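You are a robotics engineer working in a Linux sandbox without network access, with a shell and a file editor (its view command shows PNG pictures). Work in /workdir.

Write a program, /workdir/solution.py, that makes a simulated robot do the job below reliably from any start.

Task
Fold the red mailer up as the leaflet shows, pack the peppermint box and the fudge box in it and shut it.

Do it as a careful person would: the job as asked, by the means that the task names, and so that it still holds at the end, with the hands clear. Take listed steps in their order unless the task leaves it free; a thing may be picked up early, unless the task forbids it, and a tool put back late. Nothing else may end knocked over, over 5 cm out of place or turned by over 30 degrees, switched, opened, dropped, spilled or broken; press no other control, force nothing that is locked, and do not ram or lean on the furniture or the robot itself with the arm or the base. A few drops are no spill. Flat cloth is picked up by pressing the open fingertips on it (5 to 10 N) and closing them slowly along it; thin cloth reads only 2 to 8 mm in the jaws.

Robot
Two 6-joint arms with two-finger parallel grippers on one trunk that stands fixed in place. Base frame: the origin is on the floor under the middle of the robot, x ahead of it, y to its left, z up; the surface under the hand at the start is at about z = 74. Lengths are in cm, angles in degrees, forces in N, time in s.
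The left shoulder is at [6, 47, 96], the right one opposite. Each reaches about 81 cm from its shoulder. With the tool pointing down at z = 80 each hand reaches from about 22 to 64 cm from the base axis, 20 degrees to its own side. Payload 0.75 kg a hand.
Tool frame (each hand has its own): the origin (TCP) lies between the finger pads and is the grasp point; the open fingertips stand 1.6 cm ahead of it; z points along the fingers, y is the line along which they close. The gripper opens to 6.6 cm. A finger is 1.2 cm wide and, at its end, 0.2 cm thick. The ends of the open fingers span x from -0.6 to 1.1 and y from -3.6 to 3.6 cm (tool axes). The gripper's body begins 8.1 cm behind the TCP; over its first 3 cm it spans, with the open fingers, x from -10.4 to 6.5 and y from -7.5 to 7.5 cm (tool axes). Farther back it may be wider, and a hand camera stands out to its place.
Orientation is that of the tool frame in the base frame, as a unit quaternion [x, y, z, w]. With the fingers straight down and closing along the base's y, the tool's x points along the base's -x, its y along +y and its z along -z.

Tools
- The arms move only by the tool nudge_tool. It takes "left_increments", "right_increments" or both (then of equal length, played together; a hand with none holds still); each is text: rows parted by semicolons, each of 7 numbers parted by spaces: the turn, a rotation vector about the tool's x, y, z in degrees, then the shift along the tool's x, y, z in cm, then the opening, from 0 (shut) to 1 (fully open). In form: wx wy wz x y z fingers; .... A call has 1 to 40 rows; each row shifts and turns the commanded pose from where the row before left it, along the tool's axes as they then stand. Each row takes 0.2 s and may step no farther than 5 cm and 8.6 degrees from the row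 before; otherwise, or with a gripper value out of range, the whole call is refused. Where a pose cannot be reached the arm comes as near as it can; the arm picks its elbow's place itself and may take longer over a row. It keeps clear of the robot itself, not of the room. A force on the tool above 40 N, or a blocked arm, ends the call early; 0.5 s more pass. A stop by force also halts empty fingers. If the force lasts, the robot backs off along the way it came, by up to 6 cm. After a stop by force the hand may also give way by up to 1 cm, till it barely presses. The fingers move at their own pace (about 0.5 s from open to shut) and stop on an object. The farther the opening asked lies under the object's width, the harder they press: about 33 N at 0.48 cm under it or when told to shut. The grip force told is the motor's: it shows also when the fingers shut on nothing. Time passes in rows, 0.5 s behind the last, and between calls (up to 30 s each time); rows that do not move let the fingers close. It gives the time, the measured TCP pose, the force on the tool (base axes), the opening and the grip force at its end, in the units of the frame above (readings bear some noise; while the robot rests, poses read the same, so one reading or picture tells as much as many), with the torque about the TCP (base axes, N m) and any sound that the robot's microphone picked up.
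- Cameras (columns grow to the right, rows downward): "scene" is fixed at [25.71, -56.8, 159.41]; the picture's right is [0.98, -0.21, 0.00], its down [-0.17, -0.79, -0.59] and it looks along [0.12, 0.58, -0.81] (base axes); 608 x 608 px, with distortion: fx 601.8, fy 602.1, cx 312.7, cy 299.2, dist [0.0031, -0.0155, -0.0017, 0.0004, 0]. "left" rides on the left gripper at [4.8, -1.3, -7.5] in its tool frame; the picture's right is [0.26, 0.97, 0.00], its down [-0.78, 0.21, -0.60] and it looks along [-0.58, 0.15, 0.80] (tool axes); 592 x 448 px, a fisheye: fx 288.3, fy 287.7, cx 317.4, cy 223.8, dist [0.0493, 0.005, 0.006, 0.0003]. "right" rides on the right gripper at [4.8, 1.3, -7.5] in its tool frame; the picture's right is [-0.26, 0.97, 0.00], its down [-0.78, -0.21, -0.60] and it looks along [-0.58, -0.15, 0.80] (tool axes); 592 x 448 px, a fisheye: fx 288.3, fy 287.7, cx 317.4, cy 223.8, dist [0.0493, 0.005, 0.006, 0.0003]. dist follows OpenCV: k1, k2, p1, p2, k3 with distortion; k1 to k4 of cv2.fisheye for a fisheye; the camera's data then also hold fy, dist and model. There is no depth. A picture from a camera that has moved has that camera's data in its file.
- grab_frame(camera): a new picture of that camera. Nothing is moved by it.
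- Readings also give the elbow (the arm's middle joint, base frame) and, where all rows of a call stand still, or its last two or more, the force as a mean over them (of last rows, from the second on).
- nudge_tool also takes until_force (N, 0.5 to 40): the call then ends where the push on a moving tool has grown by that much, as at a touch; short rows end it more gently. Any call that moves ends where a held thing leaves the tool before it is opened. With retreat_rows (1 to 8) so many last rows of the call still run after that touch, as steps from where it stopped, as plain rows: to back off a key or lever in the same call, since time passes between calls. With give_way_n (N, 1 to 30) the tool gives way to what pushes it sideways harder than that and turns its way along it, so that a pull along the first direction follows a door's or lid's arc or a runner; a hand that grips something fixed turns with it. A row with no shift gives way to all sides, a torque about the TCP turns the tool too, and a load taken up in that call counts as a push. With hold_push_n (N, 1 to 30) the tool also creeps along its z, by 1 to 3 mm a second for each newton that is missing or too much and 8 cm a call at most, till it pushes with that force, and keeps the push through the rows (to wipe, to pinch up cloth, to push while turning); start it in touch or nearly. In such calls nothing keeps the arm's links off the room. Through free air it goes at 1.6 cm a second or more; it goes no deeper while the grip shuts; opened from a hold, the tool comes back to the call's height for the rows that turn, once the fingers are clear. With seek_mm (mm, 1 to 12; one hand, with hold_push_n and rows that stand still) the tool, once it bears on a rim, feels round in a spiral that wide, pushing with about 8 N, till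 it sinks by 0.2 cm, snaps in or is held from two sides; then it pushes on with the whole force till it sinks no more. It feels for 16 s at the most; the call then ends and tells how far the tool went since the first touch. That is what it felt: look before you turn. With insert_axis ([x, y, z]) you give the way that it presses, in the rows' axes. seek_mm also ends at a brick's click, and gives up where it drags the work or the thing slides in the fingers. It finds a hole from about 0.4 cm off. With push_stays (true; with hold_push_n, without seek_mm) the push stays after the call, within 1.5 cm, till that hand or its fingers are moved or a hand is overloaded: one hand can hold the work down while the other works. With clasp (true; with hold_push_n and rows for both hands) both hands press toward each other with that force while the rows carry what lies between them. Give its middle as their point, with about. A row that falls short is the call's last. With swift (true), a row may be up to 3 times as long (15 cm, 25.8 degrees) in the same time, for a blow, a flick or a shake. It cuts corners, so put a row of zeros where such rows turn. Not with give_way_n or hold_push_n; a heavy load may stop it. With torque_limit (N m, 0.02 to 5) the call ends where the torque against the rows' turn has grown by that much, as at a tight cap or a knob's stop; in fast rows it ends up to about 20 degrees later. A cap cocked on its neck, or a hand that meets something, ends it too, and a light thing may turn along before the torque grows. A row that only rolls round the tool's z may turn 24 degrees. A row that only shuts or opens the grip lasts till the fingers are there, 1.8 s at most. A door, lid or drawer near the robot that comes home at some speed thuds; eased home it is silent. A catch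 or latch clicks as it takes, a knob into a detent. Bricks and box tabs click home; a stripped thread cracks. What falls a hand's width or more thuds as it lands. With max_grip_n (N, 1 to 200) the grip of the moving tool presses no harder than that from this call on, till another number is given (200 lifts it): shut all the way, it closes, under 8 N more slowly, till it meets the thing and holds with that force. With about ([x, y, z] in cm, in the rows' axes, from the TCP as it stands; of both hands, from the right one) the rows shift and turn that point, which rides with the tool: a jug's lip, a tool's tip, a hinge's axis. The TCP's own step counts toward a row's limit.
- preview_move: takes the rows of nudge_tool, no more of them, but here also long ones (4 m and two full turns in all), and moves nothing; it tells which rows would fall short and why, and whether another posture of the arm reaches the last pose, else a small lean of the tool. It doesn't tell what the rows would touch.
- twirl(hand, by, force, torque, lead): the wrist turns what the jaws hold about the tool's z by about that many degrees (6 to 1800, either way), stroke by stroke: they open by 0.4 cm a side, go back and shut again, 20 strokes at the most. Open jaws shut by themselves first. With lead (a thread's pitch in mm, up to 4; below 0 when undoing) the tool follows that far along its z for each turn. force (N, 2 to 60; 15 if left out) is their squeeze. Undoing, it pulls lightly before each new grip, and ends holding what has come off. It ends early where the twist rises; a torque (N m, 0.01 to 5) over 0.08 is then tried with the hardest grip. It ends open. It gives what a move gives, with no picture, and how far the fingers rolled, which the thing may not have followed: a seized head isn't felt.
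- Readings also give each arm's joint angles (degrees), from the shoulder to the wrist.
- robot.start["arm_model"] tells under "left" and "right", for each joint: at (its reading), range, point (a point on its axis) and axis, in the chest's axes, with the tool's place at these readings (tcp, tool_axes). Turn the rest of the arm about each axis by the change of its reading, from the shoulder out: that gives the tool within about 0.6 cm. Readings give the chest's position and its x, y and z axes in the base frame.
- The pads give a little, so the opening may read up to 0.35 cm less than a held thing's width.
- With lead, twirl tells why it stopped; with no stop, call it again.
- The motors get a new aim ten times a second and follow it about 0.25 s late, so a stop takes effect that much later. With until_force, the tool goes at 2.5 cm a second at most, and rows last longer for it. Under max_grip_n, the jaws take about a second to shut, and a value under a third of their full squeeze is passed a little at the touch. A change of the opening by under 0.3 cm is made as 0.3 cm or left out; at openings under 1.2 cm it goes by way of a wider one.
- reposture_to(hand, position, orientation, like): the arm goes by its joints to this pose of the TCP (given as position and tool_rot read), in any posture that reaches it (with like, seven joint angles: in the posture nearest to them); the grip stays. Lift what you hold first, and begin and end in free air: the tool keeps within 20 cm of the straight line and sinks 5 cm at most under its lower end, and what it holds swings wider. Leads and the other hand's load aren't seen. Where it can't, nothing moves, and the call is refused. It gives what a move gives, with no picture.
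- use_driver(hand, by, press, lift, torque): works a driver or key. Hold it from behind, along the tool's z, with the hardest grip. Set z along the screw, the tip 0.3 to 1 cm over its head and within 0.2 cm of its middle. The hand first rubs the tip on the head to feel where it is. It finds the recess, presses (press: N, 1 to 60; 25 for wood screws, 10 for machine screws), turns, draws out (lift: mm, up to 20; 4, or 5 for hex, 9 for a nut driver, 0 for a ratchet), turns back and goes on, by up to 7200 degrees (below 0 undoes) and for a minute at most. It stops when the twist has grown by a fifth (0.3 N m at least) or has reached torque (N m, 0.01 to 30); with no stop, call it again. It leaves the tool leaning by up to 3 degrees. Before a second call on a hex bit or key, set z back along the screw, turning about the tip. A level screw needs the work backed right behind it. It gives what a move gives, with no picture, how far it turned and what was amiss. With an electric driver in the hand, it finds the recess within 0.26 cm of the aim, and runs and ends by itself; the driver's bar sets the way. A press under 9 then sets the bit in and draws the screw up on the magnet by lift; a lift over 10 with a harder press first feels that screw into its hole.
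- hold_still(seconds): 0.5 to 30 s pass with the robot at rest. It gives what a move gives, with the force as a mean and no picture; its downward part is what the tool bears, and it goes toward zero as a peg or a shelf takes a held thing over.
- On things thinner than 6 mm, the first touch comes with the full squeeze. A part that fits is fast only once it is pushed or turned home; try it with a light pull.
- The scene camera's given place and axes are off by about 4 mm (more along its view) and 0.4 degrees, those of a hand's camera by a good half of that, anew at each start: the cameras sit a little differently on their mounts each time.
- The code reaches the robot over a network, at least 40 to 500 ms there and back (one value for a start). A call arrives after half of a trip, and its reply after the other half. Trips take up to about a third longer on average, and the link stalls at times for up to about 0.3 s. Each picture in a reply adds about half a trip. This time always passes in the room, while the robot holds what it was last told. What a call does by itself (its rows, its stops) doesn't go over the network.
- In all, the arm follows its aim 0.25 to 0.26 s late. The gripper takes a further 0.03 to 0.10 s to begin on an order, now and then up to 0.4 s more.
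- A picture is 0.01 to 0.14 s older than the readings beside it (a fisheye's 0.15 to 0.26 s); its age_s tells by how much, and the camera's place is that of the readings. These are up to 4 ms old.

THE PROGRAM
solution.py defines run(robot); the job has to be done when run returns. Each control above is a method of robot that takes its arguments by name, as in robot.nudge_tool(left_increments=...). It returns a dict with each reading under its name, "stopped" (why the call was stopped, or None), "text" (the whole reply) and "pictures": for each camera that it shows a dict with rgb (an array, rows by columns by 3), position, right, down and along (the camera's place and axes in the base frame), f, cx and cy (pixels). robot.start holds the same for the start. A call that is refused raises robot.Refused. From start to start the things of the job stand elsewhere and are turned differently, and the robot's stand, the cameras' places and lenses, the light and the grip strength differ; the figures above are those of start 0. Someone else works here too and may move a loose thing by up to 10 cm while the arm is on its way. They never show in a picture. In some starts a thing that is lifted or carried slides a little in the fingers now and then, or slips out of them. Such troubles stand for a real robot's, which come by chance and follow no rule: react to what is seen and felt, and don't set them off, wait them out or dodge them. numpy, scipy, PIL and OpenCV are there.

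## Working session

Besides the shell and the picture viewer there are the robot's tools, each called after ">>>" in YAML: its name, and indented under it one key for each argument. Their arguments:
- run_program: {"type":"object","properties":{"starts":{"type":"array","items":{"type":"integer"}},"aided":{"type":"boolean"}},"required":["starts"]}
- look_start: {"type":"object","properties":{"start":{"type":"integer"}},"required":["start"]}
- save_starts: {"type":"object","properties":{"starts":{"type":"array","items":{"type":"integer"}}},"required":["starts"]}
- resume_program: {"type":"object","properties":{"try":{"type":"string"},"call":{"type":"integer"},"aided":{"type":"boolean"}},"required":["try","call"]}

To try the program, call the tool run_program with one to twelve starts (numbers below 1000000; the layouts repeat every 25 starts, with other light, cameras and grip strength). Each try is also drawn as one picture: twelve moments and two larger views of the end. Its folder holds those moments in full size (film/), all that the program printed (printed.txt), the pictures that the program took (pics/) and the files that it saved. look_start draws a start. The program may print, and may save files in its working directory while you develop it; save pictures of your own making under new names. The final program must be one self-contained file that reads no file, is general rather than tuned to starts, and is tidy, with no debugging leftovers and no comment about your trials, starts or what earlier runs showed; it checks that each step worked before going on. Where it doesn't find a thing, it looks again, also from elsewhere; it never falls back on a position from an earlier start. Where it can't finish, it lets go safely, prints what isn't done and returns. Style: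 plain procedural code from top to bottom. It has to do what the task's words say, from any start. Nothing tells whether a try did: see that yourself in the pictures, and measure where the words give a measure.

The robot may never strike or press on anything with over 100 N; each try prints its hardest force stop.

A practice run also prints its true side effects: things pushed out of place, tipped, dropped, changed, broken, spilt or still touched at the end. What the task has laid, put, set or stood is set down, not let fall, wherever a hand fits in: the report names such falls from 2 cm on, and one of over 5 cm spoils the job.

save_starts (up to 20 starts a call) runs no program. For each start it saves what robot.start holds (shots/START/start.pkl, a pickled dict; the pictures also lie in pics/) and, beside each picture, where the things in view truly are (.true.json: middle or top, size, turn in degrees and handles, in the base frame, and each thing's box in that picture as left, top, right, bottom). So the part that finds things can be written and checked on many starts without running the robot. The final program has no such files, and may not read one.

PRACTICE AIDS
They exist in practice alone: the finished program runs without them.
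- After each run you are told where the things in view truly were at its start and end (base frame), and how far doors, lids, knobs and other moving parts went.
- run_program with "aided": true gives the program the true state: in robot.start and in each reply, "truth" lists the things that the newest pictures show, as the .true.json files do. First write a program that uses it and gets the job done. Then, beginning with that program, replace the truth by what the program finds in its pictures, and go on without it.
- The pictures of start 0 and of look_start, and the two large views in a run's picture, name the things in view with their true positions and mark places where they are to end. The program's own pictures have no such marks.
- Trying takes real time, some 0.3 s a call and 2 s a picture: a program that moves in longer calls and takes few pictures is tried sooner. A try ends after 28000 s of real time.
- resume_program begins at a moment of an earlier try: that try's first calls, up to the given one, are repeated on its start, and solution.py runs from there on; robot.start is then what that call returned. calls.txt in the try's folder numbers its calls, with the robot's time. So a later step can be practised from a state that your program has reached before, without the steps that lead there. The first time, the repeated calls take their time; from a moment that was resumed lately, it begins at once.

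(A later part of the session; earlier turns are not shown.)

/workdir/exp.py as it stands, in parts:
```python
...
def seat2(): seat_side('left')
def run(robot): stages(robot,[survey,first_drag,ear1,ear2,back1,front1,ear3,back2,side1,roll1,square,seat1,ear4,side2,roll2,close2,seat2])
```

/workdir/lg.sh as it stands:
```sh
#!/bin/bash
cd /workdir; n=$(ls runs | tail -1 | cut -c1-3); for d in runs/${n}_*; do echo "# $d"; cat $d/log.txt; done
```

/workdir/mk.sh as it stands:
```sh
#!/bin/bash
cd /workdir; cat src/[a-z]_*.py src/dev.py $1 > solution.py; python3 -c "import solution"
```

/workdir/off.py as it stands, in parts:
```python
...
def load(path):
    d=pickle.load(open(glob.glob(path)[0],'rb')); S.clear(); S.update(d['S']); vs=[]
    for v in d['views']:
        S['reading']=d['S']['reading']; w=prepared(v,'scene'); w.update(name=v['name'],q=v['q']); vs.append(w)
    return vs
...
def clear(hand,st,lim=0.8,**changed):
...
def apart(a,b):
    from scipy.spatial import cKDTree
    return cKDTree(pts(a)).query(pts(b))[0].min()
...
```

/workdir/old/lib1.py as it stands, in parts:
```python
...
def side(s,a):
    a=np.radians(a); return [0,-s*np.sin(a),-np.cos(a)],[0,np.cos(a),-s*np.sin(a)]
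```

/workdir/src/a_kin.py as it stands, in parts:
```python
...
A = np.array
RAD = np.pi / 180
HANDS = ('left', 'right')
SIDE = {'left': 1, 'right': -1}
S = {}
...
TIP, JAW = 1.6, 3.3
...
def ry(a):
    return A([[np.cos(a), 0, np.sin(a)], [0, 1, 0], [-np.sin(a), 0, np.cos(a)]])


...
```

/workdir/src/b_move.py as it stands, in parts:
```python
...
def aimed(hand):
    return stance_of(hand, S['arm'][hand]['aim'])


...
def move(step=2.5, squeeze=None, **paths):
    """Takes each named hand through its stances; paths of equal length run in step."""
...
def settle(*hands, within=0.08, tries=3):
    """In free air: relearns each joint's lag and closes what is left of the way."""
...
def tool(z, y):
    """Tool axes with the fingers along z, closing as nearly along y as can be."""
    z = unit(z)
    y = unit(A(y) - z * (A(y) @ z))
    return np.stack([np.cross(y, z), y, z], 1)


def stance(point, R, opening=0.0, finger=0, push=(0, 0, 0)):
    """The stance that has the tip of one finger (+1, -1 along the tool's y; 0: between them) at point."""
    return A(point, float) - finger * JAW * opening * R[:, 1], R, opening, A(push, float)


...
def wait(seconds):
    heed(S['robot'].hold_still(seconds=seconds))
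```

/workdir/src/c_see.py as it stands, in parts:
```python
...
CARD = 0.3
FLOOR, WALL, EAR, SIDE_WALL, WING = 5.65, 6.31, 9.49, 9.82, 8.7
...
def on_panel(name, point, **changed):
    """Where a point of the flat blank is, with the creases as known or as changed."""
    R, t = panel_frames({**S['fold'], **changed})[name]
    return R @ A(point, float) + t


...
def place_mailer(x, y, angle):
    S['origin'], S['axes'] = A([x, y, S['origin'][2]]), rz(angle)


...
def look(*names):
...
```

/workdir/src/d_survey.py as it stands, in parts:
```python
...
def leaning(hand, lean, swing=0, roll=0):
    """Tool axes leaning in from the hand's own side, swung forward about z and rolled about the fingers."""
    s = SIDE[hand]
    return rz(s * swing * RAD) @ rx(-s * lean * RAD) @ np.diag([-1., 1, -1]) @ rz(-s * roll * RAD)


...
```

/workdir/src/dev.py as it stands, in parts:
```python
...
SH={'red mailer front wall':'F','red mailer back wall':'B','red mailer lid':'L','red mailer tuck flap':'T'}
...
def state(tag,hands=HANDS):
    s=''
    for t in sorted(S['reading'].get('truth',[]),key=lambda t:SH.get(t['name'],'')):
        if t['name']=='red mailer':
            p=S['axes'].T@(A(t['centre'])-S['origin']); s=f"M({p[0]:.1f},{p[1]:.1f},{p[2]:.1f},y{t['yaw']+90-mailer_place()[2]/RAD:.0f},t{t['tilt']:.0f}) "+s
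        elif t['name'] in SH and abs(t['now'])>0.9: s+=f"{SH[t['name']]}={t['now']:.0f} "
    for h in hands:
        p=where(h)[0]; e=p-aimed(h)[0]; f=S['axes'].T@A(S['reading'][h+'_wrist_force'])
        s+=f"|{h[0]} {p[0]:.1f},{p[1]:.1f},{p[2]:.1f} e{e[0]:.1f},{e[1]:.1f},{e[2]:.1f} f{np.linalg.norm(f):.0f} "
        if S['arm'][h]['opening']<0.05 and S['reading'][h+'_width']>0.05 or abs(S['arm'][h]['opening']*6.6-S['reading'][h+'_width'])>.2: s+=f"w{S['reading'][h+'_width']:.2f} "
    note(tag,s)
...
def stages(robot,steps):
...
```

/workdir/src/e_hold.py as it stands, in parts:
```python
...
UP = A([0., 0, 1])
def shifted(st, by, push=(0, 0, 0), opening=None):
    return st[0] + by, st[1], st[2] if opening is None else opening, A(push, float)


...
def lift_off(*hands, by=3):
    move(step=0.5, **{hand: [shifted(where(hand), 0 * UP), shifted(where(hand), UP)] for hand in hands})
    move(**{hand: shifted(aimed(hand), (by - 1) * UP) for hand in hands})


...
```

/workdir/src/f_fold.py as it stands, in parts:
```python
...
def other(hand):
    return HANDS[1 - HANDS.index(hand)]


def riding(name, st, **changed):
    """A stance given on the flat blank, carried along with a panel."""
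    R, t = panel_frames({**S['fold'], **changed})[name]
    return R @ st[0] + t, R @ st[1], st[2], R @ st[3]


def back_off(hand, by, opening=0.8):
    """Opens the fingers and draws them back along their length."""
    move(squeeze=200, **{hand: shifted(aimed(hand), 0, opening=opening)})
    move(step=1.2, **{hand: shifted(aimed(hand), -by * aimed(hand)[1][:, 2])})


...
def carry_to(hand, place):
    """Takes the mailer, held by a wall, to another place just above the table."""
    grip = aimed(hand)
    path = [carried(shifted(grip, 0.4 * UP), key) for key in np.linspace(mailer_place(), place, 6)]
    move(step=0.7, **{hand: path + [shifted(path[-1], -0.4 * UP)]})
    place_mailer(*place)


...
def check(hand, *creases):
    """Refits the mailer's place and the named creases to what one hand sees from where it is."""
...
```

```bash
cd /workdir
cat > t.py <<'E'
from off import *
load('runs/052_start7/v_check_63*.pkl')
for h in HANDS: S['fold'].update({h+' outer':90,h+' top':88,h+' inner':92,h+' front ear':90,h+' back ear':90,'front':90,'back':90})
place_mailer(37,0,0)
def flap_grip(hand,T,tau,sg,L=0):
    s=SIDE[hand]
    return riding('flap',stance((26.4,s*6.6,CARD/2),tool((-np.sin(tau*RAD),-s*np.cos(tau*RAD),0),(0,0,sg))),flap=T,lid=L)
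for lean,roll,v in ((35,90,4),(35,-90,4),(25,90,5)):
    hold=stance((-5.65,-v,3.8),leaning('right',lean,0,roll)); print('hold',lean,roll,clear('right',hold,flap=120))
hold=stance((-5.65,-4,3.8),leaning('right',30,0,90))
for tau in (0,20):
  for sg in (1,-1):
    for T in (0,45,90,120,140):
        st=flap_grip('left',T,tau,sg); print(tau,sg,T,clear('left',st,flap=T),'%.1f'%apart(st,hold))
E
python3 t.py
```

```text
hold 35 90 F -0.1(f+1 d4.5); T 0.2(rail d11.5); rt 0.4(f+1 d5.5); ri 0.4(f+1 d5.2); q[50, 31, 109, 64, 24, 84]
hold 35 -90 F -0.1(f+1 d4.5); T 0.2(rail d11.5); rt 0.4(f-1 d5.5); ri 0.4(f-1 d5.2); q[50, 31, 109, 64, 24, -96]
hold 25 90 F -0.1(f+1 d3.8); T -0.1(rail d11.5); rt 0.7(f+1 d4.5); ri 0.7(f+1 d4.5); q[52, 31, 105, 33, 28, 115]
0 1 0 T -0.1(f+1 d1.8); q[27, 34, 106, 111, 73, 37] 13.9
0 1 45 T -0.1(f+1 d1.8); q[29, 33, 111, 114, 73, -12] 12.3
0 1 90 T -0.1(f+1 d1.8); lw 0.4(f+1 d7.5); q[30, 36, 112, 116, 75, -61] 11.3
0 1 120 T -0.1(f+1 d1.8); lw -0.1(f+1 d7.5); q[29, 39, 111, 116, 76, -93] 11.2
0 1 140 L 0.4(f+1 d2.5); T -0.1(f+1 d1.8); lw -0.1(f+1 d7.5); q[29, 41, 109, 115, 76, -113] 11.5
0 -1 0 T -0.1(f+1 d1.8); q[27, 34, 106, 111, 73, -143] 13.9
0 -1 45 T -0.1(f+1 d1.8); q[29, 33, 111, 114, 73, 168] 12.3
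0 -1 90 T -0.1(f+1 d1.8); lw 0.4(f-1 d7.5); q[30, 36, 112, 116, 75, 119] 11.3
0 -1 120 T -0.1(f+1 d1.8); lw -0.1(f-1 d7.5); q[29, 39, 111, 116, 76, 87] 11.2
0 -1 140 L 0.4(f-1 d2.5); T -0.1(f+1 d1.8); lw -0.1(f-1 d7.5); q[29, 41, 109, 115, 76, 67] 11.5
20 1 0 T -0.1(f+1 d1.8); q[29, 25, 103, 90, 55, 57] 13.9
20 1 45 T -0.1(f+1 d1.8); q[35, 20, 120, 123, 49, -13] 12.2
20 1 90 T -0.1(f+1 d1.8); q[38, 30, 125, 145, 69, -76] 11.2
20 1 120 T -0.1(f+1 d1.8); q[36, 41, 120, 144, 85, -108] 11.0
20 1 140 T -0.1(f+1 d1.8); lw 0.1(f+1 d6.5); q[34, 48, 113, 139, 91, -126] 11.4
20 -1 0 T -0.1(f+1 d1.8); q[29, 25, 103, 90, 55, -123] 13.9
20 -1 45 T -0.1(f+1 d1.8); q[35, 20, 120, 123, 49, 167] 12.2
20 -1 90 T -0.1(f+1 d1.8); q[38, 30, 125, 145, 69, 104] 11.2
20 -1 120 T -0.1(f+1 d1.8); q[36, 41, 120, 144, 85, 72] 11.0
20 -1 140 T -0.1(f+1 d1.8); lw 0.1(f-1 d6.5); q[34, 48, 113, 139, 91, 54] 11.4
```

```bash
cd /workdir; cat > src/g_shut.py <<'E'


# ---------------------------------------------------------------- shutting
def wall_hold(hand, opening=0.0):
    """The stance that holds the box by a side wall, clear of the lid's wings and flap."""
    return stance([-1.5, SIDE[hand] * EAR, 4], ry(-28 * RAD) @ leaning(hand, 0, 0, 180), opening)


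def take_wall(hand):
    grip = wall_hold(hand, 0.6)
    move(**{hand: shifted(grip, -6 * grip[1][:, 2])})
    move(step=1.2, **{hand: grip})
    settle(hand, tries=1)
    move(**{hand: wall_hold(hand)})
    look('scene'); state('wall held')


def flap_grip(hand, angle, lid=0):
    """The stance that pinches the tuck flap from the side."""
    s = SIDE[hand]
    R = tool((-np.sin(25 * RAD), -s * np.cos(25 * RAD), 0), (0, 0, s))
    return riding('flap', stance((26, s * 6.4, CARD / 2), R), flap=angle, lid=lid)


def fold_flap(hand):
    first = flap_grip(hand, 0)
    move(**{hand: shifted(first, -9 * first[1][:, 2], opening=1)})
    check(hand, 'lid', 'flap')
    move(step=1.2, **{hand: shifted(first, 0, opening=0.8)})
    settle(hand, tries=1)
    move(**{hand: first})
    look('scene'); state('flap pinched')
    for a, b in ((0, 60), (60, 110), (110, 142)):
        move(step=0.5, **{hand: [flap_grip(hand, angle) for angle in np.linspace(a, b, 9)[1:]]})
        look('scene'); state('turned')
    wait(15)
    move(step=0.5, **{hand: [flap_grip(hand, angle) for angle in np.linspace(142, 80, 9)[1:]]})
    back_off(hand, 8, 0.6)
    S['fold']['flap'] = 80
    look('scene'); state('let go')


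def wing_sweep(hand):
    R = leaning(hand, 58, 0, 90)
    return [stance((u, SIDE[hand] * v, 11.8), R, 0.9, SIDE[hand]) for u, v in
            ((8.6, 12.8), (5.9, 12.8), (3.2, 12.2), (1.7, 10), (1.6, 7.5), (2.5, 5.6))]


def fold_wing(hand):
    """One finger sweeps the wing round; closing then clamps it against the lid."""
    s, path = SIDE[hand], wing_sweep(hand)
    move(**{hand: [shifted(path[2], [0, s * 9, 4]), shifted(path[0], [0, s * 6, 3])]})
    move(step=1.2, **{hand: path[0]})
    move(step=0.6, **{hand: path[1:4]})
    look('scene'); state('swept')
    move(step=0.6, **{hand: path[4:]})
    look('scene'); state('swept')
    move(step=0.4, squeeze=10, **{hand: stance((5.45, s * 5.2, 11.8), path[0][1])})
    move(squeeze=200, **{hand: aimed(hand)})
    look('scene'); state('pinched')
    wait(3)
    move(step=0.6, **{hand: path[:2:-1]})
    move(**{hand: shifted(aimed(hand), [0, s * 8, 4])})
    S['fold'][hand + ' wing'] = 97
    look('scene'); state('let go')
E
./mk.sh exp.py; cat > t.py <<'E'
from off import *
load('runs/052_start7/v_check_63*.pkl')
for h in HANDS: S['fold'].update({h+' outer':90,h+' top':88,h+' inner':92,h+' front ear':90,h+' back ear':90,'front':90,'back':90})
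place_mailer(39,0,0)
for h in HANDS:
  o=other(h); hold=wall_hold(o)
  for T in (90,120,140): print('hold',clear(o,hold,1.5,flap=T))
  print('hold',clear(o,hold,1.5,flap=80,**{o+' wing':97}))
  for T in (0,45,90,120,142):
        st=flap_grip(h,T); print(T,clear(h,st,flap=T),'%.1f'%apart(st,hold))
  for st,w in zip(wing_sweep(h)+[stance((5.45,SIDE[h]*5.2,11.8),wing_sweep(h)[0][1],.1)],(0,0,35,72,105,135,175)): print('w',w,clear(h,st,flap=80,**{h+' wing':w}),'%.1f'%apart(st,hold))
E
python3 t.py
```

```text
hold F 0.6(f+1 d4.2); T 1.0(cam d11.3); rfe -0.1(f+1 d3.2); rbe 1.3(f+1 d0.0); ro -0.1(f+1 d3.5); rt -0.1(f+1 d3.8); ri -0.1(f-1 d3.5); q[60, 33, 100, -41, 39, -89]
hold F 0.6(f+1 d4.2); T 0.6(cam d9.0); rfe -0.1(f+1 d3.2); rbe 1.3(f+1 d0.0); ro -0.1(f+1 d3.5); rt -0.1(f+1 d3.8); ri -0.1(f-1 d3.5); q[60, 33, 100, -41, 39, -89]
hold F 0.6(f+1 d4.2); rfe -0.1(f+1 d3.2); rbe 1.3(f+1 d0.0); ro -0.1(f+1 d3.5); rt -0.1(f+1 d3.8); ri -0.1(f-1 d3.5); q[60, 33, 100, -41, 39, -89]
hold F 0.6(f+1 d4.2); T 1.5(cam d11.9); rfe -0.1(f+1 d3.2); rbe 1.3(f+1 d0.0); rw 0.2(cam d9.0); ro -0.1(f+1 d3.5); rt -0.1(f+1 d3.8); ri -0.1(f-1 d3.5); q[60, 33, 100, -41, 39, -89]
0 T -0.1(f+1 d2.0); q[29, 27, 96, 82, 54, 66] 13.7
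45 T -0.1(f+1 d2.0); q[35, 21, 116, 122, 42, -10] 11.9
90 T -0.1(f+1 d2.0); q[38, 31, 123, 151, 67, -78] 10.5
120 T -0.1(f+1 d2.0); q[37, 43, 117, 149, 85, -107] 10.6
142 L 0.7(f+1 d2.5); T -0.1(f+1 d2.0); lw -0.0(f+1 d5.8); q[34, 51, 108, 143, 93, -126] 11.1
w 0 q[20, 39, 89, 73, 57, 63] 19.4
w 0 lw -0.1(f+1 d2.5); q[21, 35, 96, 76, 55, 59] 17.9
w 35 lw -0.1(f+1 d1.8); q[23, 32, 102, 79, 53, 56] 16.1
w 72 lw -0.1(f+1 d0.8); q[26, 32, 103, 82, 50, 56] 13.5
w 105 lw -0.1(f+1 d0.8); q[29, 33, 100, 83, 48, 58] 11.2
w 135 lw -0.1(f+1 d0.5); q[31, 35, 96, 81, 47, 61] 10.1
w 175 L -0.0(f-1 d5.8); T 0.8(f-1 d6.0); lw -0.0(f-1 d5.5); q[31, 36, 95, 81, 47, 62] 11.6
hold F 0.6(f+1 d4.2); T 1.0(cam d11.3); lfe -0.1(f+1 d3.2); lbe 1.3(f+1 d0.0); lo -0.1(f-1 d3.5); lt -0.1(f+1 d3.8); li -0.1(f+1 d3.5); q[60, 33, 100, -41, 39, -89]
hold F 0.6(f+1 d4.2); T 0.6(cam d9.0); lfe -0.1(f+1 d3.2); lbe 1.3(f+1 d0.0); lo -0.1(f-1 d3.5); lt -0.1(f+1 d3.8); li -0.1(f+1 d3.5); q[60, 33, 100, -41, 39, -89]
hold F 0.6(f+1 d4.2); lfe -0.1(f+1 d3.2); lbe 1.3(f+1 d0.0); lo -0.1(f-1 d3.5); lt -0.1(f+1 d3.8); li -0.1(f+1 d3.5); q[60, 33, 100, -41, 39, -89]
hold F 0.6(f+1 d4.2); T 1.5(cam d11.9); lfe -0.1(f+1 d3.2); lbe 1.3(f+1 d0.0); lw 0.2(cam d9.0); lo -0.1(f-1 d3.5); lt -0.1(f+1 d3.8); li -0.1(f+1 d3.5); q[60, 33, 100, -41, 39, -89]
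0 T -0.1(f+1 d2.0); q[29, 27, 96, 82, 54, 66] 13.7
45 T -0.1(f+1 d2.0); q[35, 21, 116, 122, 42, -10] 11.9
90 T -0.1(f+1 d2.0); q[38, 31, 123, 151, 67, -78] 10.5
120 T -0.1(f+1 d2.0); q[37, 43, 117, 149, 85, -107] 10.6
142 L 0.7(f-1 d2.5); T -0.1(f+1 d2.0); rw -0.0(f-1 d5.8); q[34, 51, 108, 143, 93, -126] 11.1
w 0 q[20, 39, 89, 73, 57, 63] 19.4
w 0 rw -0.1(f-1 d2.5); q[21, 35, 96, 76, 55, 59] 17.8
w 35 rw -0.1(f-1 d1.8); q[23, 32, 102, 79, 53, 56] 15.9
w 72 rw -0.1(f-1 d0.8); q[26, 32, 103, 82, 50, 56] 13.3
w 105 rw -0.1(f-1 d0.8); q[29, 33, 100, 83, 48, 58] 11.1
w 135 rw -0.1(f-1 d0.5); q[31, 35, 96, 81, 47, 61] 10.1
w 175 L -0.0(f+1 d5.8); T 0.8(f+1 d6.0); rw -0.0(f+1 d5.5); q[31, 36, 95, 81, 47, 62] 11.6
```

```bash
cd /workdir; sed -i 's/stance(\[-1.5, SIDE\[hand\] \* EAR, 4\], ry(-28 \* RAD)/stance([-1.2, SIDE[hand] * EAR, 4], ry(-34 * RAD)/' src/g_shut.py
python3 - <<'E'
p='exp.py'; s=open(p).read()
s=s[:s.index("def run(robot)")]+'''def hold3():
    move(left=shifted(aimed('left'),[0,8,6]))
    carry_to('right',A([39.5,0,0]))
    back_off('right',9)
    move(right=shifted(aimed('right'),[-3,-3,3]))
    move(right=shifted(wall_hold('right',1),[-4,-1,9]))
    check('right','front','back','lid')
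    take_wall('right')
def flap(): fold_flap('left')
def wing1(): fold_wing('left')
def wing2():
    take_wall('left')
    back_off('right',8)
    move(right=shifted(aimed('right'),[0,-8,0]))
    fold_wing('right')
def run(robot): stages(robot,[survey,first_drag,ear1,ear2,back1,front1,ear3,back2,side1,roll1,square,seat1,ear4,side2,roll2,close2,seat2,hold3,flap,wing1,wing2])
'''
open(p,'w').write(s)
p='src/dev.py'; s=open(p).read()
s=s.replace("elif t['name'] in SH and abs(t['now'])>0.9:","elif t['name'] in SH and abs(t['now'])>0.9 and not (S.get('quiet') and SH[t['name']][-1] in 'eoti'):")
open(p,'w').write(s)
E
sed -i "s/^def hold3():/def hold3():\n    S['quiet']=1/" exp.py
./mk.sh exp.py
```

```text
(no output)
```

>>> resume_program:
  try: "057_start7"
  call: 402
  aided: true

```text
start 7: the program ran to its end; ended at 935 s after 84 calls; force stops 0; side effects: post box left side is still touched; post box left inner is still touched; picture: runs/058_start7/film.png
truly, at the start (base frame, cm): red mailer middle [35.3, -4.2, 74.1], turned -81.0 degrees; peppermint box middle [45.3, 26.8, 74.8], turned -57.0 degrees; red mailer inside top [35.7, -4.2, 74.3], turned -81.0 degrees; fudge box middle [53.4, -30.3, 74.9], turned 10.0 degrees; red mailer right wall top middle [38.0, -20.5, 74.1], turned to 0.0 degrees (shut 90.0, open 0.0); red mailer right inner wall middle [38.6, -23.9, 74.1], turned to 0.0 degrees (shut 90.0, open 0.0); red mailer right outer wall middle [37.4, -17.1, 74.1], turned to -0.0 degrees (shut 90.0, open 0.0); red mailer right front ear middle [28.7, -17.5, 74.1], turned to -0.0 degrees (shut 90.0, open 0.0); red mailer right back ear middle [45.8, -14.7, 74.1], turned to 0.0 degrees (shut 90.0, open 0.0); red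 mailer left front ear middle [24.8, 6.2, 74.1], turned to -0.0 degrees (shut 90.0, open 0.0); red mailer left wall top middle [32.6, 12.0, 74.1], turned to 0.0 degrees (shut 90.0, open 0.0); red mailer left outer wall middle [33.2, 8.6, 74.1], turned to -0.0 degrees (shut 90.0, open 0.0); red mailer left inner wall middle [32.0, 15.4, 74.1], turned to 0.0 degrees (shut 90.0, open 0.0); red mailer front wall middle [26.6, -5.7, 74.1], turned to 0.0 degrees (shut 90.0, open 0.0); red mailer left back ear middle [41.9, 9.0, 74.1], turned to 0.0 degrees (shut 90.0, open 0.0); red mailer back wall middle [44.0, -2.8, 74.1], turned to -0.0 degrees (shut 90.0, open 0.0)
truly, at the end (base frame, cm): red mailer middle [40.1, 0.0, 74.2], turned -91.0 degrees; peppermint box middle [45.3, 26.8, 74.8], turned -57.0 degrees; red mailer inside top [40.5, 0.0, 74.3], turned -91.0 degrees; fudge box middle [53.4, -30.3, 74.9], turned 10.0 degrees; red mailer left wall top middle [40.3, 9.5, 80.4], turned to 93.7 degrees (shut 90.0, open 0.0); red mailer left outer wall middle [40.3, 9.9, 77.3], turned to 89.6 degrees (shut 90.0, open 0.0); red mailer left inner wall middle [40.3, 9.2, 77.3], turned to 86.7 degrees (shut 90.0, open 0.0); red mailer left lid wing middle [43.9, 8.2, 86.1], turned to 100.9 degrees (shut 90.0, open 0.0); red mailer front wall middle [34.4, 0.1, 77.3], turned to 90.0 degrees (shut 90.0, open 0.0); red mailer right lid wing middle [43.5, -8.3, 86.1], turned to 101.3 degrees (shut 90.0, open 0.0); red mailer back wall middle [45.8, -0.1, 77.3], turned to 89.2 degrees (shut 90.0, open 0.0); red mailer lid middle [46.0, -0.1, 86.0], turned to -1.0 degrees (shut 90.0, open 0.0); red mailer right wall top middle [39.9, -9.5, 80.6], turned to 80.0 degrees (shut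 90.0, open 0.0); red mailer tuck flap middle [43.4, 0.0, 92.1], turned to 78.6 degrees (shut 90.0, open 0.0); red mailer right outer wall middle [39.9, -9.8, 77.4], turned to 89.6 degrees (shut 90.0, open 0.0); red mailer right inner wall middle [39.9, -9.1, 77.5], turned to 99.3 degrees (shut 90.0, open 0.0)
truly, parts that move: red mailer right wall top turns from 90 (shut) to 0 (open) degrees: 0 at the start, 0 to 84.3 on the way, 80 at the end; red mailer right inner wall turns from 90 (shut) to 0 (open) degrees: 0 at the start, 0 to 99.3 on the way, 99.3 at the end; red mailer right outer wall turns from 90 (shut) to 0 (open) degrees: -0 at the start, -0 to 90.4 on the way, 89.6 at the end; red mailer right front ear turns from 90 (shut) to 0 (open) degrees: -0 at the start, -0 to 89.8 on the way, 89.5 at the end; red mailer right back ear turns from 90 (shut) to 0 (open) degrees: 0 at the start, 0 to 89.8 on the way, 89.5 at the end; red mailer left front ear turns from 90 (shut) to 0 (open) degrees: -0 at the start, -0 to -0 on the way, -0 at the end; red mailer left wall top turns from 90 (shut) to 0 (open) degrees: 0 at the start, 0 to 98.8 on the way, 93.7 at the end; red mailer left outer wall turns from 90 (shut) to 0 (open) degrees: -0 at the start, -0 to 90.4 on the way, 89.6 at the end
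```

```bash
cd /workdir; ./lg.sh | cut -c1-170
```

```text
# runs/058_start7
from 057_start7/ck_761.4.pkl 0.03
fit 0.88 place [39.63 -0.13 -0.65] F=92 B=89 lfe=90 lbe=90 lo=90 lt=85 li=95 rfe=90 rbe=90 ro=90 rt=85 ri=95
   M(0.2,0.0,0.1,y-0,t0) F=90 
wall held M(0.3,0.1,0.2,y-0,t0) B=90 F=90 |l 1.1,15.2,16.1 e-0.2,0.2,0.5 f7 w0.34 |r -1.1,-9.3,4.0 e0.1,0.2,-0.0 f13 w0.83 
== hold3 done, call 416, t=786 M(0.3,0.1,0.2,y-0,t0) B=90 F=90 |l 1.1,15.2,16.2 e-0.2,0.3,0.5 f7 w0.34 |r -1.0,-9.3,4.0 e0.2,0.2,0.0 f11 w0.83 
fit 0.96 place [40.05  0.32 -0.99] F=92 B=89 L=1 T=-4 lfe=90 lbe=90 lo=90 lt=85 li=95 rfe=90 rbe=90 ro=90 rt=85 ri=95
   M(-0.0,-0.2,0.2,y-0,t0) B=90 F=90 
flap pinched M(0.1,-0.2,0.2,y-0,t0) B=90 F=90 L=-2 |l 6.0,6.3,20.5 e-0.0,-0.1,-0.0 f15 w0.18 |r -1.2,-9.7,4.0 e0.3,0.3,-0.0 f4 w0.83 
turned M(0.4,-0.3,0.2,y-1,t0) B=90 F=90 L=2 T=55 |l 3.2,6.1,19.1 e-0.3,-0.3,0.1 f4 w0.21 |r -1.1,-9.8,4.0 e0.5,0.2,0.0 f3 w0.86 
turned M(0.4,-0.3,0.2,y-1,t0) B=90 F=90 L=1 T=107 |l 3.0,6.1,16.6 e-0.2,-0.3,0.0 f13 w0.18 |r -1.0,-9.8,4.0 e0.5,0.2,-0.0 f3 w0.83 
turned M(0.4,-0.3,0.2,y-1,t0) F=90 L=2 T=139 |l 3.8,6.1,15.2 e-0.3,-0.3,0.0 f14 w0.18 |r -1.0,-9.8,4.0 e0.5,0.2,-0.0 f2 w0.83 
let go M(0.3,-0.2,0.1,y-1,t0) B=90 F=90 T=79 |l -0.2,13.5,19.3 e0.1,-0.2,0.6 f15 |r -1.1,-9.7,4.0 e0.4,0.3,-0.0 f2 w0.83 
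== flap done, call 441, t=848 M(0.3,-0.2,0.1,y-1,t0) B=90 F=90 T=79 |l -0.2,13.5,19.4 e0.1,-0.2,0.6 f13 |r -1.1,-9.7,4.0 e0.4,0.3,-0.0 f2 w0.83 
swept M(-0.1,-0.1,0.4,y1,t2) B=91 F=90 L=7 lw=65 |l 5.2,10.4,11.9 e0.6,0.4,0.1 f18 |r -1.1,-9.7,4.0 e0.4,0.3,-0.0 f3 w0.86 
swept M(-0.0,-0.1,0.4,y-0,t2) F=90 L=-1 T=79 lw=141 |l 5.7,5.7,11.8 e0.2,0.1,0.0 f16 |r -1.1,-9.7,4.0 e0.4,0.2,-0.0 f3 w0.83 
pinched M(0.1,-0.2,0.3,y-0,t1) B=89 F=90 T=79 lw=172 |l 5.5,5.0,11.8 e0.1,-0.2,-0.0 f12 w0.73 |r -1.1,-9.7,4.0 e0.5,0.2,-0.0 f2 w0.83 
let go M(0.1,-0.2,0.2,y-0,t0) B=89 F=90 T=79 lw=101 |l 4.8,17.9,16.1 e0.1,-0.1,0.3 f16 |r -1.1,-9.7,4.0 e0.5,0.2,-0.0 f2 w0.83 
== wing1 done, call 459, t=881 M(0.1,-0.2,0.2,y-0,t0) B=89 F=90 T=79 lw=101 |l 4.7,17.9,16.1 e0.1,-0.1,0.3 f15 |r -1.1,-9.7,4.0 e0.5,0.2,-0.0 f2 w0.83 
wall held M(0.2,-0.4,0.1,y-0,t0) B=89 F=90 lw=101 |l -0.8,9.5,4.0 e0.4,-0.0,0.0 f8 w0.86 |r -1.0,-9.8,4.0 e0.5,0.1,-0.0 f4 w0.83 
swept M(-0.1,-0.4,0.4,y-1,t1) B=91 F=90 L=4 lw=101 rw=73 |l -0.9,9.5,4.0 e0.3,0.1,0.0 f6 w0.86 |r 5.0,-10.3,11.9 e0.3,-0.3,0.1 f15 
swept M(-0.0,-0.3,0.4,y-0,t2) F=90 L=-1 T=79 lw=101 rw=143 |l -1.0,9.6,4.0 e0.2,0.1,0.0 f6 w0.86 |r 5.5,-5.5,11.8 e0.0,0.1,-0.0 f15 
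pinched M(0.1,-0.3,0.3,y-0,t1) B=89 F=90 T=79 lw=101 rw=172 |l -1.0,9.6,4.0 e0.2,0.1,0.0 f6 w0.86 |r 5.5,-4.9,11.8 e0.1,0.3,-0.0 f11 w0.78 
let go M(0.1,-0.3,0.2,y-0,t0) B=89 F=90 L=-1 T=79 lw=101 rw=101 |l -1.0,9.6,4.0 e0.2,0.1,0.0 f5 w0.86 |r 4.7,-18.0,16.0 e-0.0,0.0,0.2 f14 
== wing2 done, call 486, t=935 M(0.1,-0.3,0.2,y-0,t0) B=89 F=90 L=-1 T=79 lw=101 rw=101 |l -1.0,9.6,4.0 e0.2,0.1,0.0 f6 w0.86 |r 4.6,-18.0,16.0 e-0.0,-0.0,0.2 f13 
```

```bash
cd /workdir
cat >> src/g_shut.py <<'E'


def ridge_grip(hand, lid, flap, press=0.0):
    """The stance with one fingertip on the lid and one on the flap, either side of their crease."""
    s = SIDE[hand]
    on_lid, on_flap = (on_panel(name, (23 + along, s * 1.5, 0), lid=lid, flap=flap)
                       for name, along in (('lid', -2.6), ('flap', 3.2)))
    R = ry(-np.arctan2(*(on_lid - on_flap)[::-2]))
    return stance((on_lid + on_flap) / 2, R @ leaning(hand, 25, 0, 90), np.linalg.norm(on_lid - on_flap) / (2 * JAW),
                  push=-press * UP)
E
./mk.sh exp.py; cat > t.py <<'E'
from off import *
load('runs/058_start7/v_check_7*.pkl')
for h in HANDS: S['fold'].update({h+' outer':90,h+' top':88,h+' inner':92,h+' front ear':90,h+' back ear':90,'front':90,'back':90,h+' wing':101})
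for x in (33,36,39):
  place_mailer(x,0,0); print(x)
  for L,T in ((0,79),(5,100),(10,112),(40,112),(60,112),(70,112)):
    st=ridge_grip('left',L,T); print(L,T,st[0],'%.2f'%(st[2]*6.6),st[1][:,2],st[1][:,1],clear('left',st,lid=L,flap=T))
E
python3 t.py
```

```text
33
0 79 [ 4.17  1.5  16.58] 4.68 [-0.65 -0.42 -0.63] [-0.7   0.    0.72] L -0.1(f-1 d0.2); T -0.1(f+1 d0.2); q[39, 56, 41, 48, 99, 141]
5 100 [ 3.31  1.5  15.83] 3.98 [-0.43 -0.42 -0.8 ] [-0.88  0.    0.48] L -0.1(f-1 d0.2); T -0.1(f+1 d0.2); q[43, 42, 61, 38, 81, 131]
10 112 [ 2.64  1.5  15.28] 3.53 [-0.25 -0.42 -0.87] [-0.96  0.    0.27] L -0.1(f-1 d0.2); T -0.1(f+1 d0.2); q[46, 35, 73, 31, 67, 129]
40 112 [-1.37  1.5  12.59] 3.53 [ 0.22 -0.42 -0.88] [-0.97  0.   -0.24] L -0.1(f-1 d0.2); T -0.1(f+1 d0.2); q[60, 22, 101, 2, 29, 145]
60 112 [-3.04  1.5   9.82] 3.53 [ 0.51 -0.42 -0.75] [-0.83  0.   -0.56] L -0.1(f-1 d0.2); T -0.1(f+1 d0.2); q[70, 23, 112, -69, 21, -147]
70 112 [-3.5   1.5   8.26] 3.53 [ 0.63 -0.42 -0.65] [-0.72  0.   -0.7 ] F 0.5(f+1 d0.8); L -0.1(f-1 d0.2); T -0.1(f+1 d0.2); platform 0.7(rail); q[75, 27, 114, -96, 30, -121]
36
0 79 [ 4.17  1.5  16.58] 4.68 [-0.65 -0.42 -0.63] [-0.7   0.    0.72] L -0.1(f-1 d0.2); T -0.1(f+1 d0.2); UNREACHABLE
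5 100 [ 3.31  1.5  15.83] 3.98 [-0.43 -0.42 -0.8 ] [-0.88  0.    0.48] L -0.1(f-1 d0.2); T -0.1(f+1 d0.2); q[41, 48, 50, 37, 86, 133]
10 112 [ 2.64  1.5  15.28] 3.53 [-0.25 -0.42 -0.87] [-0.96  0.    0.27] L -0.1(f-1 d0.2); T -0.1(f+1 d0.2); q[44, 39, 65, 30, 71, 128]
40 112 [-1.37  1.5  12.59] 3.53 [ 0.22 -0.42 -0.88] [-0.97  0.   -0.24] L -0.1(f-1 d0.2); T -0.1(f+1 d0.2); q[57, 24, 97, 5, 31, 140]
60 112 [-3.04  1.5   9.82] 3.53 [ 0.51 -0.42 -0.75] [-0.83  0.   -0.56] L -0.1(f-1 d0.2); T -0.1(f+1 d0.2); q[66, 25, 109, -65, 19, -153]
70 112 [-3.5   1.5   8.26] 3.53 [ 0.63 -0.42 -0.65] [-0.72  0.   -0.7 ] F 0.5(f+1 d0.8); L -0.1(f-1 d0.2); T -0.1(f+1 d0.2); q[70, 29, 112, -97, 27, -122]
39
0 79 [ 4.17  1.5  16.58] 4.68 [-0.65 -0.42 -0.63] [-0.7   0.    0.72] L -0.1(f-1 d0.2); T -0.1(f+1 d0.2); UNREACHABLE
5 100 [ 3.31  1.5  15.83] 3.98 [-0.43 -0.42 -0.8 ] [-0.88  0.    0.48] L -0.1(f-1 d0.2); T -0.1(f+1 d0.2); q[39, 57, 34, 37, 93, 136]
10 112 [ 2.64  1.5  15.28] 3.53 [-0.25 -0.42 -0.87] [-0.96  0.    0.27] L -0.1(f-1 d0.2); T -0.1(f+1 d0.2); q[42, 44, 56, 30, 76, 129]
40 112 [-1.37  1.5  12.59] 3.53 [ 0.22 -0.42 -0.88] [-0.97  0.   -0.24] L -0.1(f-1 d0.2); T -0.1(f+1 d0.2); q[54, 27, 92, 8, 33, 135]
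60 112 [-3.04  1.5   9.82] 3.53 [ 0.51 -0.42 -0.75] [-0.83  0.   -0.56] L -0.1(f-1 d0.2); T -0.1(f+1 d0.2); q[62, 27, 106, -60, 17, -162]
70 112 [-3.5   1.5   8.26] 3.53 [ 0.63 -0.42 -0.65] [-0.72  0.   -0.7 ] F 0.5(f+1 d0.8); L -0.1(f-1 d0.2); T -0.1(f+1 d0.2); q[66, 30, 109, -98, 24, -125]
```

```bash
cd /workdir; python3 - <<'E'
p='src/g_shut.py'; s=open(p).read()
s=s[:s.index("def ridge_grip")]+'''def ridge_grip(hand, lid, flap=112, gap=3.5, press=0):
    """The stance with the front fingertip on the flap and the rear one behind the lid, either side of their crease."""
    R = ry(-max(lid - 25, -15) * RAD) @ leaning(hand, 25, 0, -90)
    point = on_panel('flap', (26.2, SIDE[hand] * 1.5, -0.1), lid=lid, flap=flap)
    return stance(point, R, gap / (2 * JAW), -SIDE[hand], -press * UP)


def tuck_in(hand):
    """Squeezes lid and flap together at their crease, swings the flap in behind the front wall and lets it go."""
    first = ridge_grip(hand, 0, S['fold']['flap'], 5.6)
    move(**{hand: [shifted(first, [-4, SIDE[hand] * 3, 6]), shifted(first, 3 * UP)]})
    move(step=0.5, **{hand: [first, ridge_grip(hand, 2, 95, 5), ridge_grip(hand, 6, 105, 4.4, 2)]})
    look('scene'); state('on flap')
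    move(step=0.3, **{hand: ridge_grip(hand, 10, 110, 3.9, 3)})

    def squeezed(lid):
        return shifted(ridge_grip(hand, lid), 0, -4 * UP, 0)
    move(squeeze=10, **{hand: squeezed(10)})
    look('scene'); state('squeezed')
    for a, b in ((10, 30), (30, 50), (50, 60), (60, 69)):
        move(step=0.4, **{hand: [squeezed(lid) for lid in np.linspace(a, b, 5)[1:]]})
        look('scene'); state('swung')

    def on_lid(lid, lean, push=3):
        R = ry(-lean * RAD) @ leaning(hand, 25, 0, -90)
        return stance(on_panel('lid', (20.4, SIDE[hand] * 1.5, -0.1), lid=lid), R, 0.85, SIDE[hand], -push * UP)
    S['arm'][hand]['opening'] = S['reading'][hand + '_width'] / (2 * JAW)
    move(step=0.3, squeeze=200, **{hand: on_lid(70, 44)})
    look('scene'); state('opened')
    for key in ((78, 38), (85, 32), (90, 28, 5), (90, 28, 12)):
        move(step=0.3, **{hand: on_lid(*key)})
        look('scene'); state('pressed')
    wait(3)
    lift_off(hand, by=8)
    look('scene'); state('off')
    wait(20)
    look('scene'); state('later')
'''
open(p,'w').write(s)
p='exp.py'; s=open(p).read()
s=s.replace("def run(robot)",'''def free():
    carry_to('left',A([37,0,0]))
    back_off('left',8)
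    move(left=shifted(aimed('left'),[0,8,3]))
    check('right','lid','flap','left wing','right wing')
def tuck(): tuck_in('left')
def run(robot)''').replace("wing2])","wing2,free,tuck])")
open(p,'w').write(s)
E
./mk.sh exp.py; cat > t.py <<'E'
from off import *
load('runs/058_start7/v_check_7*.pkl')
for h in HANDS: S['fold'].update({h+' outer':90,h+' top':88,h+' inner':92,h+' front ear':90,h+' back ear':90,'front':90,'back':90,h+' wing':101})
place_mailer(37,0,0)
for L,T,g in ((0,79,5.6),(2,95,5),(6,105,4.4),(10,112,3.5),(40,112,3.5),(60,112,3.5),(69,112,3.5)):
    st=ridge_grip('left',L,T,g); print(L,T,st[0],'%.2f'%(st[2]*6.6),st[1][:,1],clear('left',st,2,lid=L,flap=T))
E
python3 t.py
```

```text
0 79 [ 5.26  1.5  17.63] 5.60 [ 0.97  0.   -0.26] T -0.1(f-1 d0.0); q[41, 44, 51, 29, 79, -49]
2 95 [ 4.47  1.5  16.7 ] 5.00 [ 0.97  0.   -0.26] L 1.4(f+1 d0.0); T -0.1(f-1 d0.0); q[42, 43, 56, 29, 76, -50]
6 105 [ 3.54  1.5  15.96] 4.40 [ 0.97  0.   -0.26] L 0.7(f+1 d0.0); T -0.1(f-1 d0.0); q[43, 41, 60, 29, 74, -51]
10 112 [ 2.58  1.5  15.4 ] 3.50 [ 0.97  0.   -0.26] L -0.1(f+1 d0.2); T -0.0(f-1 d0.0); q[43, 40, 63, 30, 72, -52]
40 112 [-1.48  1.5  12.66] 3.50 [0.97 0.   0.26] L -0.1(f+1 d0.2); T -0.0(f-1 d0.0); q[56, 25, 96, 5, 31, -41]
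60 112 [-3.17  1.5   9.85] 3.50 [0.82 0.   0.57] L -0.1(f+1 d0.2); T -0.0(f-1 d0.0); q[65, 25, 108, -67, 19, 28]
69 112 [-3.59  1.5   8.43] 3.50 [0.72 0.   0.69] F 0.6(f-1 d0.8); L -0.1(f+1 d0.2); T -0.0(f-1 d0.0); q[69, 29, 111, -97, 26, 56]
```

>>> resume_program:
  try: "058_start7"
  call: 486
  aided: true

```text
start 7: the program ran to its end; ended at 1031 s after 51 calls; force stops 0; side effects: none; picture: runs/059_start7/film.png
truly, at the start (base frame, cm): red mailer middle [35.3, -4.2, 74.1], turned -81.0 degrees; peppermint box middle [45.3, 26.8, 74.8], turned -57.0 degrees; red mailer inside top [35.7, -4.2, 74.3], turned -81.0 degrees; fudge box middle [53.4, -30.3, 74.9], turned 10.0 degrees; red mailer right wall top middle [38.0, -20.5, 74.1], turned to 0.0 degrees (shut 90.0, open 0.0); red mailer right inner wall middle [38.6, -23.9, 74.1], turned to 0.0 degrees (shut 90.0, open 0.0); red mailer right outer wall middle [37.4, -17.1, 74.1], turned to -0.0 degrees (shut 90.0, open 0.0); red mailer right front ear middle [28.7, -17.5, 74.1], turned to -0.0 degrees (shut 90.0, open 0.0); red mailer right back ear middle [45.8, -14.7, 74.1], turned to 0.0 degrees (shut 90.0, open 0.0); red mailer left front ear middle [24.8, 6.2, 74.1], turned to -0.0 degrees (shut 90.0, open 0.0); red mailer left wall top middle [32.6, 12.0, 74.1], turned to 0.0 degrees (shut 90.0, open 0.0); red mailer left outer wall middle [33.2, 8.6, 74.1], turned to -0.0 degrees (shut 90.0, open 0.0); red mailer left inner wall middle [32.0, 15.4, 74.1], turned to 0.0 degrees (shut 90.0, open 0.0); red mailer front wall middle [26.6, -5.7, 74.1], turned to 0.0 degrees (shut 90.0, open 0.0); red mailer left back ear middle [41.9, 9.0, 74.1], turned to 0.0 degrees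 (shut 90.0, open 0.0); red mailer back wall middle [44.0, -2.8, 74.1], turned to -0.0 degrees (shut 90.0, open 0.0)
truly, at the end (base frame, cm): red mailer middle [35.5, -0.1, 74.1], turned -78.0 degrees; peppermint box middle [45.3, 26.8, 74.8], turned -57.0 degrees; fudge box middle [53.4, -30.3, 74.9], turned 10.0 degrees; red mailer lid middle [35.6, 0.0, 80.9], turned to 84.5 degrees (shut 90.0, open 0.0); red mailer tuck flap middle [30.3, -1.2, 78.5], turned to 94.5 degrees (shut 90.0, open 0.0); red mailer left wall top middle [33.5, 9.2, 80.4], turned to 92.4 degrees (shut 90.0, open 0.0); red mailer front wall middle [30.0, -1.3, 77.3], turned to 89.2 degrees (shut 90.0, open 0.0); red mailer left lid wing middle [33.7, 8.0, 78.6], turned to 100.7 degrees (shut 90.0, open 0.0); red mailer right wall top middle [37.5, -9.4, 80.5], turned to 79.8 degrees (shut 90.0, open 0.0); red mailer left inner wall middle [33.6, 8.9, 77.3], turned to 86.9 degrees (shut 90.0, open 0.0); red mailer left outer wall middle [33.4, 9.6, 77.3], turned to 89.6 degrees (shut 90.0, open 0.0); red mailer right lid wing middle [37.1, -8.2, 78.6], turned to 101.0 degrees (shut 90.0, open 0.0); red mailer back wall middle [41.0, 1.1, 77.3], turned to 90.7 degrees (shut 90.0, open 0.0); red mailer right back ear middle [40.6, -8.7, 77.1], turned to 89.5 degrees (shut 90.0, open 0.0); red mailer right inner wall middle [37.5, -9.0, 77.5], turned to 99.4 degrees (shut 90.0, open 0.0); red mailer right outer wall middle [37.6, -9.7, 77.3], turned to 89.6 degrees (shut 90.0, open 0.0)
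truly, parts that move: red mailer right wall top turns from 90 (shut) to 0 (open) degrees: 0 at the start, 0 to 84 on the way, 79.8 at the end; red mailer right inner wall turns from 90 (shut) to 0 (open) degrees: 0 at the start, 0 to 99.4 on the way, 99.4 at the end; red mailer right outer wall turns from 90 (shut) to 0 (open) degrees: -0 at the start, -0 to 90.4 on the way, 89.6 at the end; red mailer right front ear turns from 90 (shut) to 0 (open) degrees: -0 at the start, -0 to 90 on the way, 89.6 at the end; red mailer right back ear turns from 90 (shut) to 0 (open) degrees: 0 at the start, 0 to 89.9 on the way, 89.5 at the end; red mailer left front ear turns from 90 (shut) to 0 (open) degrees: -0 at the start, -0 to 89.5 on the way, 89.5 at the end; red mailer left wall top turns from 90 (shut) to 0 (open) degrees: 0 at the start, 0 to 93.8 on the way, 92.4 at the end; red mailer left outer wall turns from 90 (shut) to 0 (open) degrees: -0 at the start, -0 to 90.4 on the way, 89.6 at the end
```

```bash
cd /workdir; ./lg.sh | cut -c1-150
```

```text
# runs/059_start7
from 058_start7/ck_935.3.pkl 0.02
fit 0.88 place [36.88 -0.26  0.14] F=92 B=89 T=77 lfe=90 lbe=90 lw=97 lo=90 lt=85 li=95 rfe=90 rbe=90 rw=98 ro=90 rt=85 ri=95
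   M(0.1,-0.1,0.1,y-0,t0) F=90 L=-1 T=79 lw=101 rw=101 
== free done, call 493, t=947 M(0.1,-0.1,0.1,y-0,t0) F=90 L=-1 T=79 lw=101 rw=101 |l -5.4,17.7,14.1 e0.1,-0.1,0.4 f13 |r 7.3,-17.6,16.1 e-0.1,-0.1,0.3
on flap M(0.1,-0.2,0.1,y-0,t0) B=90 F=90 L=4 T=110 lw=101 rw=101 |l 3.8,1.5,16.0 e-0.0,0.0,-0.0 f26 |r 7.3,-17.6,16.2 e-0.1,-0.1,0.4 f6 
squeezed M(0.0,-0.1,0.2,y-0,t0) B=91 F=90 L=7 T=115 lw=101 rw=101 |l 2.8,1.7,15.4 e-0.1,0.2,-0.1 f1 w3.67 |r 7.3,-17.6,16.2 e-0.1,-0.1,0.4 f5 
swung M(0.0,-0.1,0.2,y-0,t0) B=91 F=90 L=26 T=115 lw=101 rw=101 |l -0.0,1.7,14.0 e-0.0,0.2,0.1 f16 w3.61 |r 7.4,-17.6,16.3 e-0.1,-0.1,0.5 f4 
swung M(0.1,-0.2,0.2,y-0,t0) B=91 F=90 L=48 T=115 lw=101 rw=101 |l -2.3,1.6,11.6 e-0.1,0.1,0.1 f15 w3.51 |r 7.4,-17.7,16.3 e-0.1,-0.1,0.5 f5 
swung M(0.6,-0.1,0.1,y1,t0) B=91 F=90 L=61 T=115 lw=101 rw=101 |l -2.9,1.6,9.8 e0.1,0.1,-0.3 f6 w3.22 |r 7.4,-17.7,16.4 e-0.1,-0.1,0.6 f3 
swung M(0.7,-0.2,0.2,y1,t0) B=91 F=90 L=71 T=115 lw=101 rw=101 |l -3.4,1.6,8.4 e0.1,0.1,-0.3 f6 w3.07 |r 7.4,-17.6,16.4 e-0.1,-0.1,0.6 f3 
opened M(0.8,-0.3,0.5,y1,t3) B=91 F=89 L=62 T=106 lw=101 rw=101 |l -3.4,1.5,8.7 e0.6,-0.0,0.9 f13 |r 7.4,-17.6,16.4 e-0.1,-0.1,0.6 f3 
pressed M(0.7,-0.4,0.8,y1,t7) B=91 F=87 L=66 T=102 lw=101 rw=101 |l -3.8,1.3,8.5 e0.8,-0.2,1.6 f6 |r 7.4,-17.6,16.4 e-0.1,-0.1,0.6 f3 
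pressed M(0.6,-0.5,1.0,y1,t9) B=91 F=86 L=70 T=101 lw=101 rw=101 |l -3.9,1.2,8.2 e1.0,-0.3,2.1 f13 |r 7.4,-17.6,16.5 e-0.1,-0.1,0.7 f2 
pressed M(0.6,-0.7,1.3,y1,t12) B=91 F=86 L=76 T=98 lw=101 rw=101 |l -4.2,1.0,7.9 e0.9,-0.5,2.3 f30 |r 7.4,-17.6,16.5 e-0.1,-0.1,0.7 f2 
pressed M(0.2,-0.7,2.5,y1,t25) B=91 F=86 L=91 T=88 lw=101 rw=101 |l -5.0,0.9,7.5 e0.1,-0.6,1.9 f30 |r 7.4,-17.6,16.5 e-0.1,-0.1,0.7 f2 
off M(-1.4,0.2,0.1,y12,t0) B=91 F=89 L=84 T=94 lw=101 rw=101 |l -5.2,1.0,15.3 e0.1,0.1,0.2 f8 |r 7.4,-17.6,16.6 e-0.1,-0.1,0.8 f2 
later M(-1.4,0.2,0.1,y12,t0) B=91 F=89 L=84 T=94 lw=101 rw=101 |l -5.0,0.8,16.1 e0.3,-0.0,1.0 f6 |r 7.4,-17.6,16.6 e-0.1,-0.1,0.8 f1 
== tuck done, call 537, t=1031 M(-1.4,0.2,0.1,y12,t0) B=91 F=89 L=84 T=94 lw=101 rw=101 |l -5.0,0.8,16.1 e0.3,-0.0,1.0 f5 |r 7.4,-17.6,16.6 e-0.1,-0.1
```

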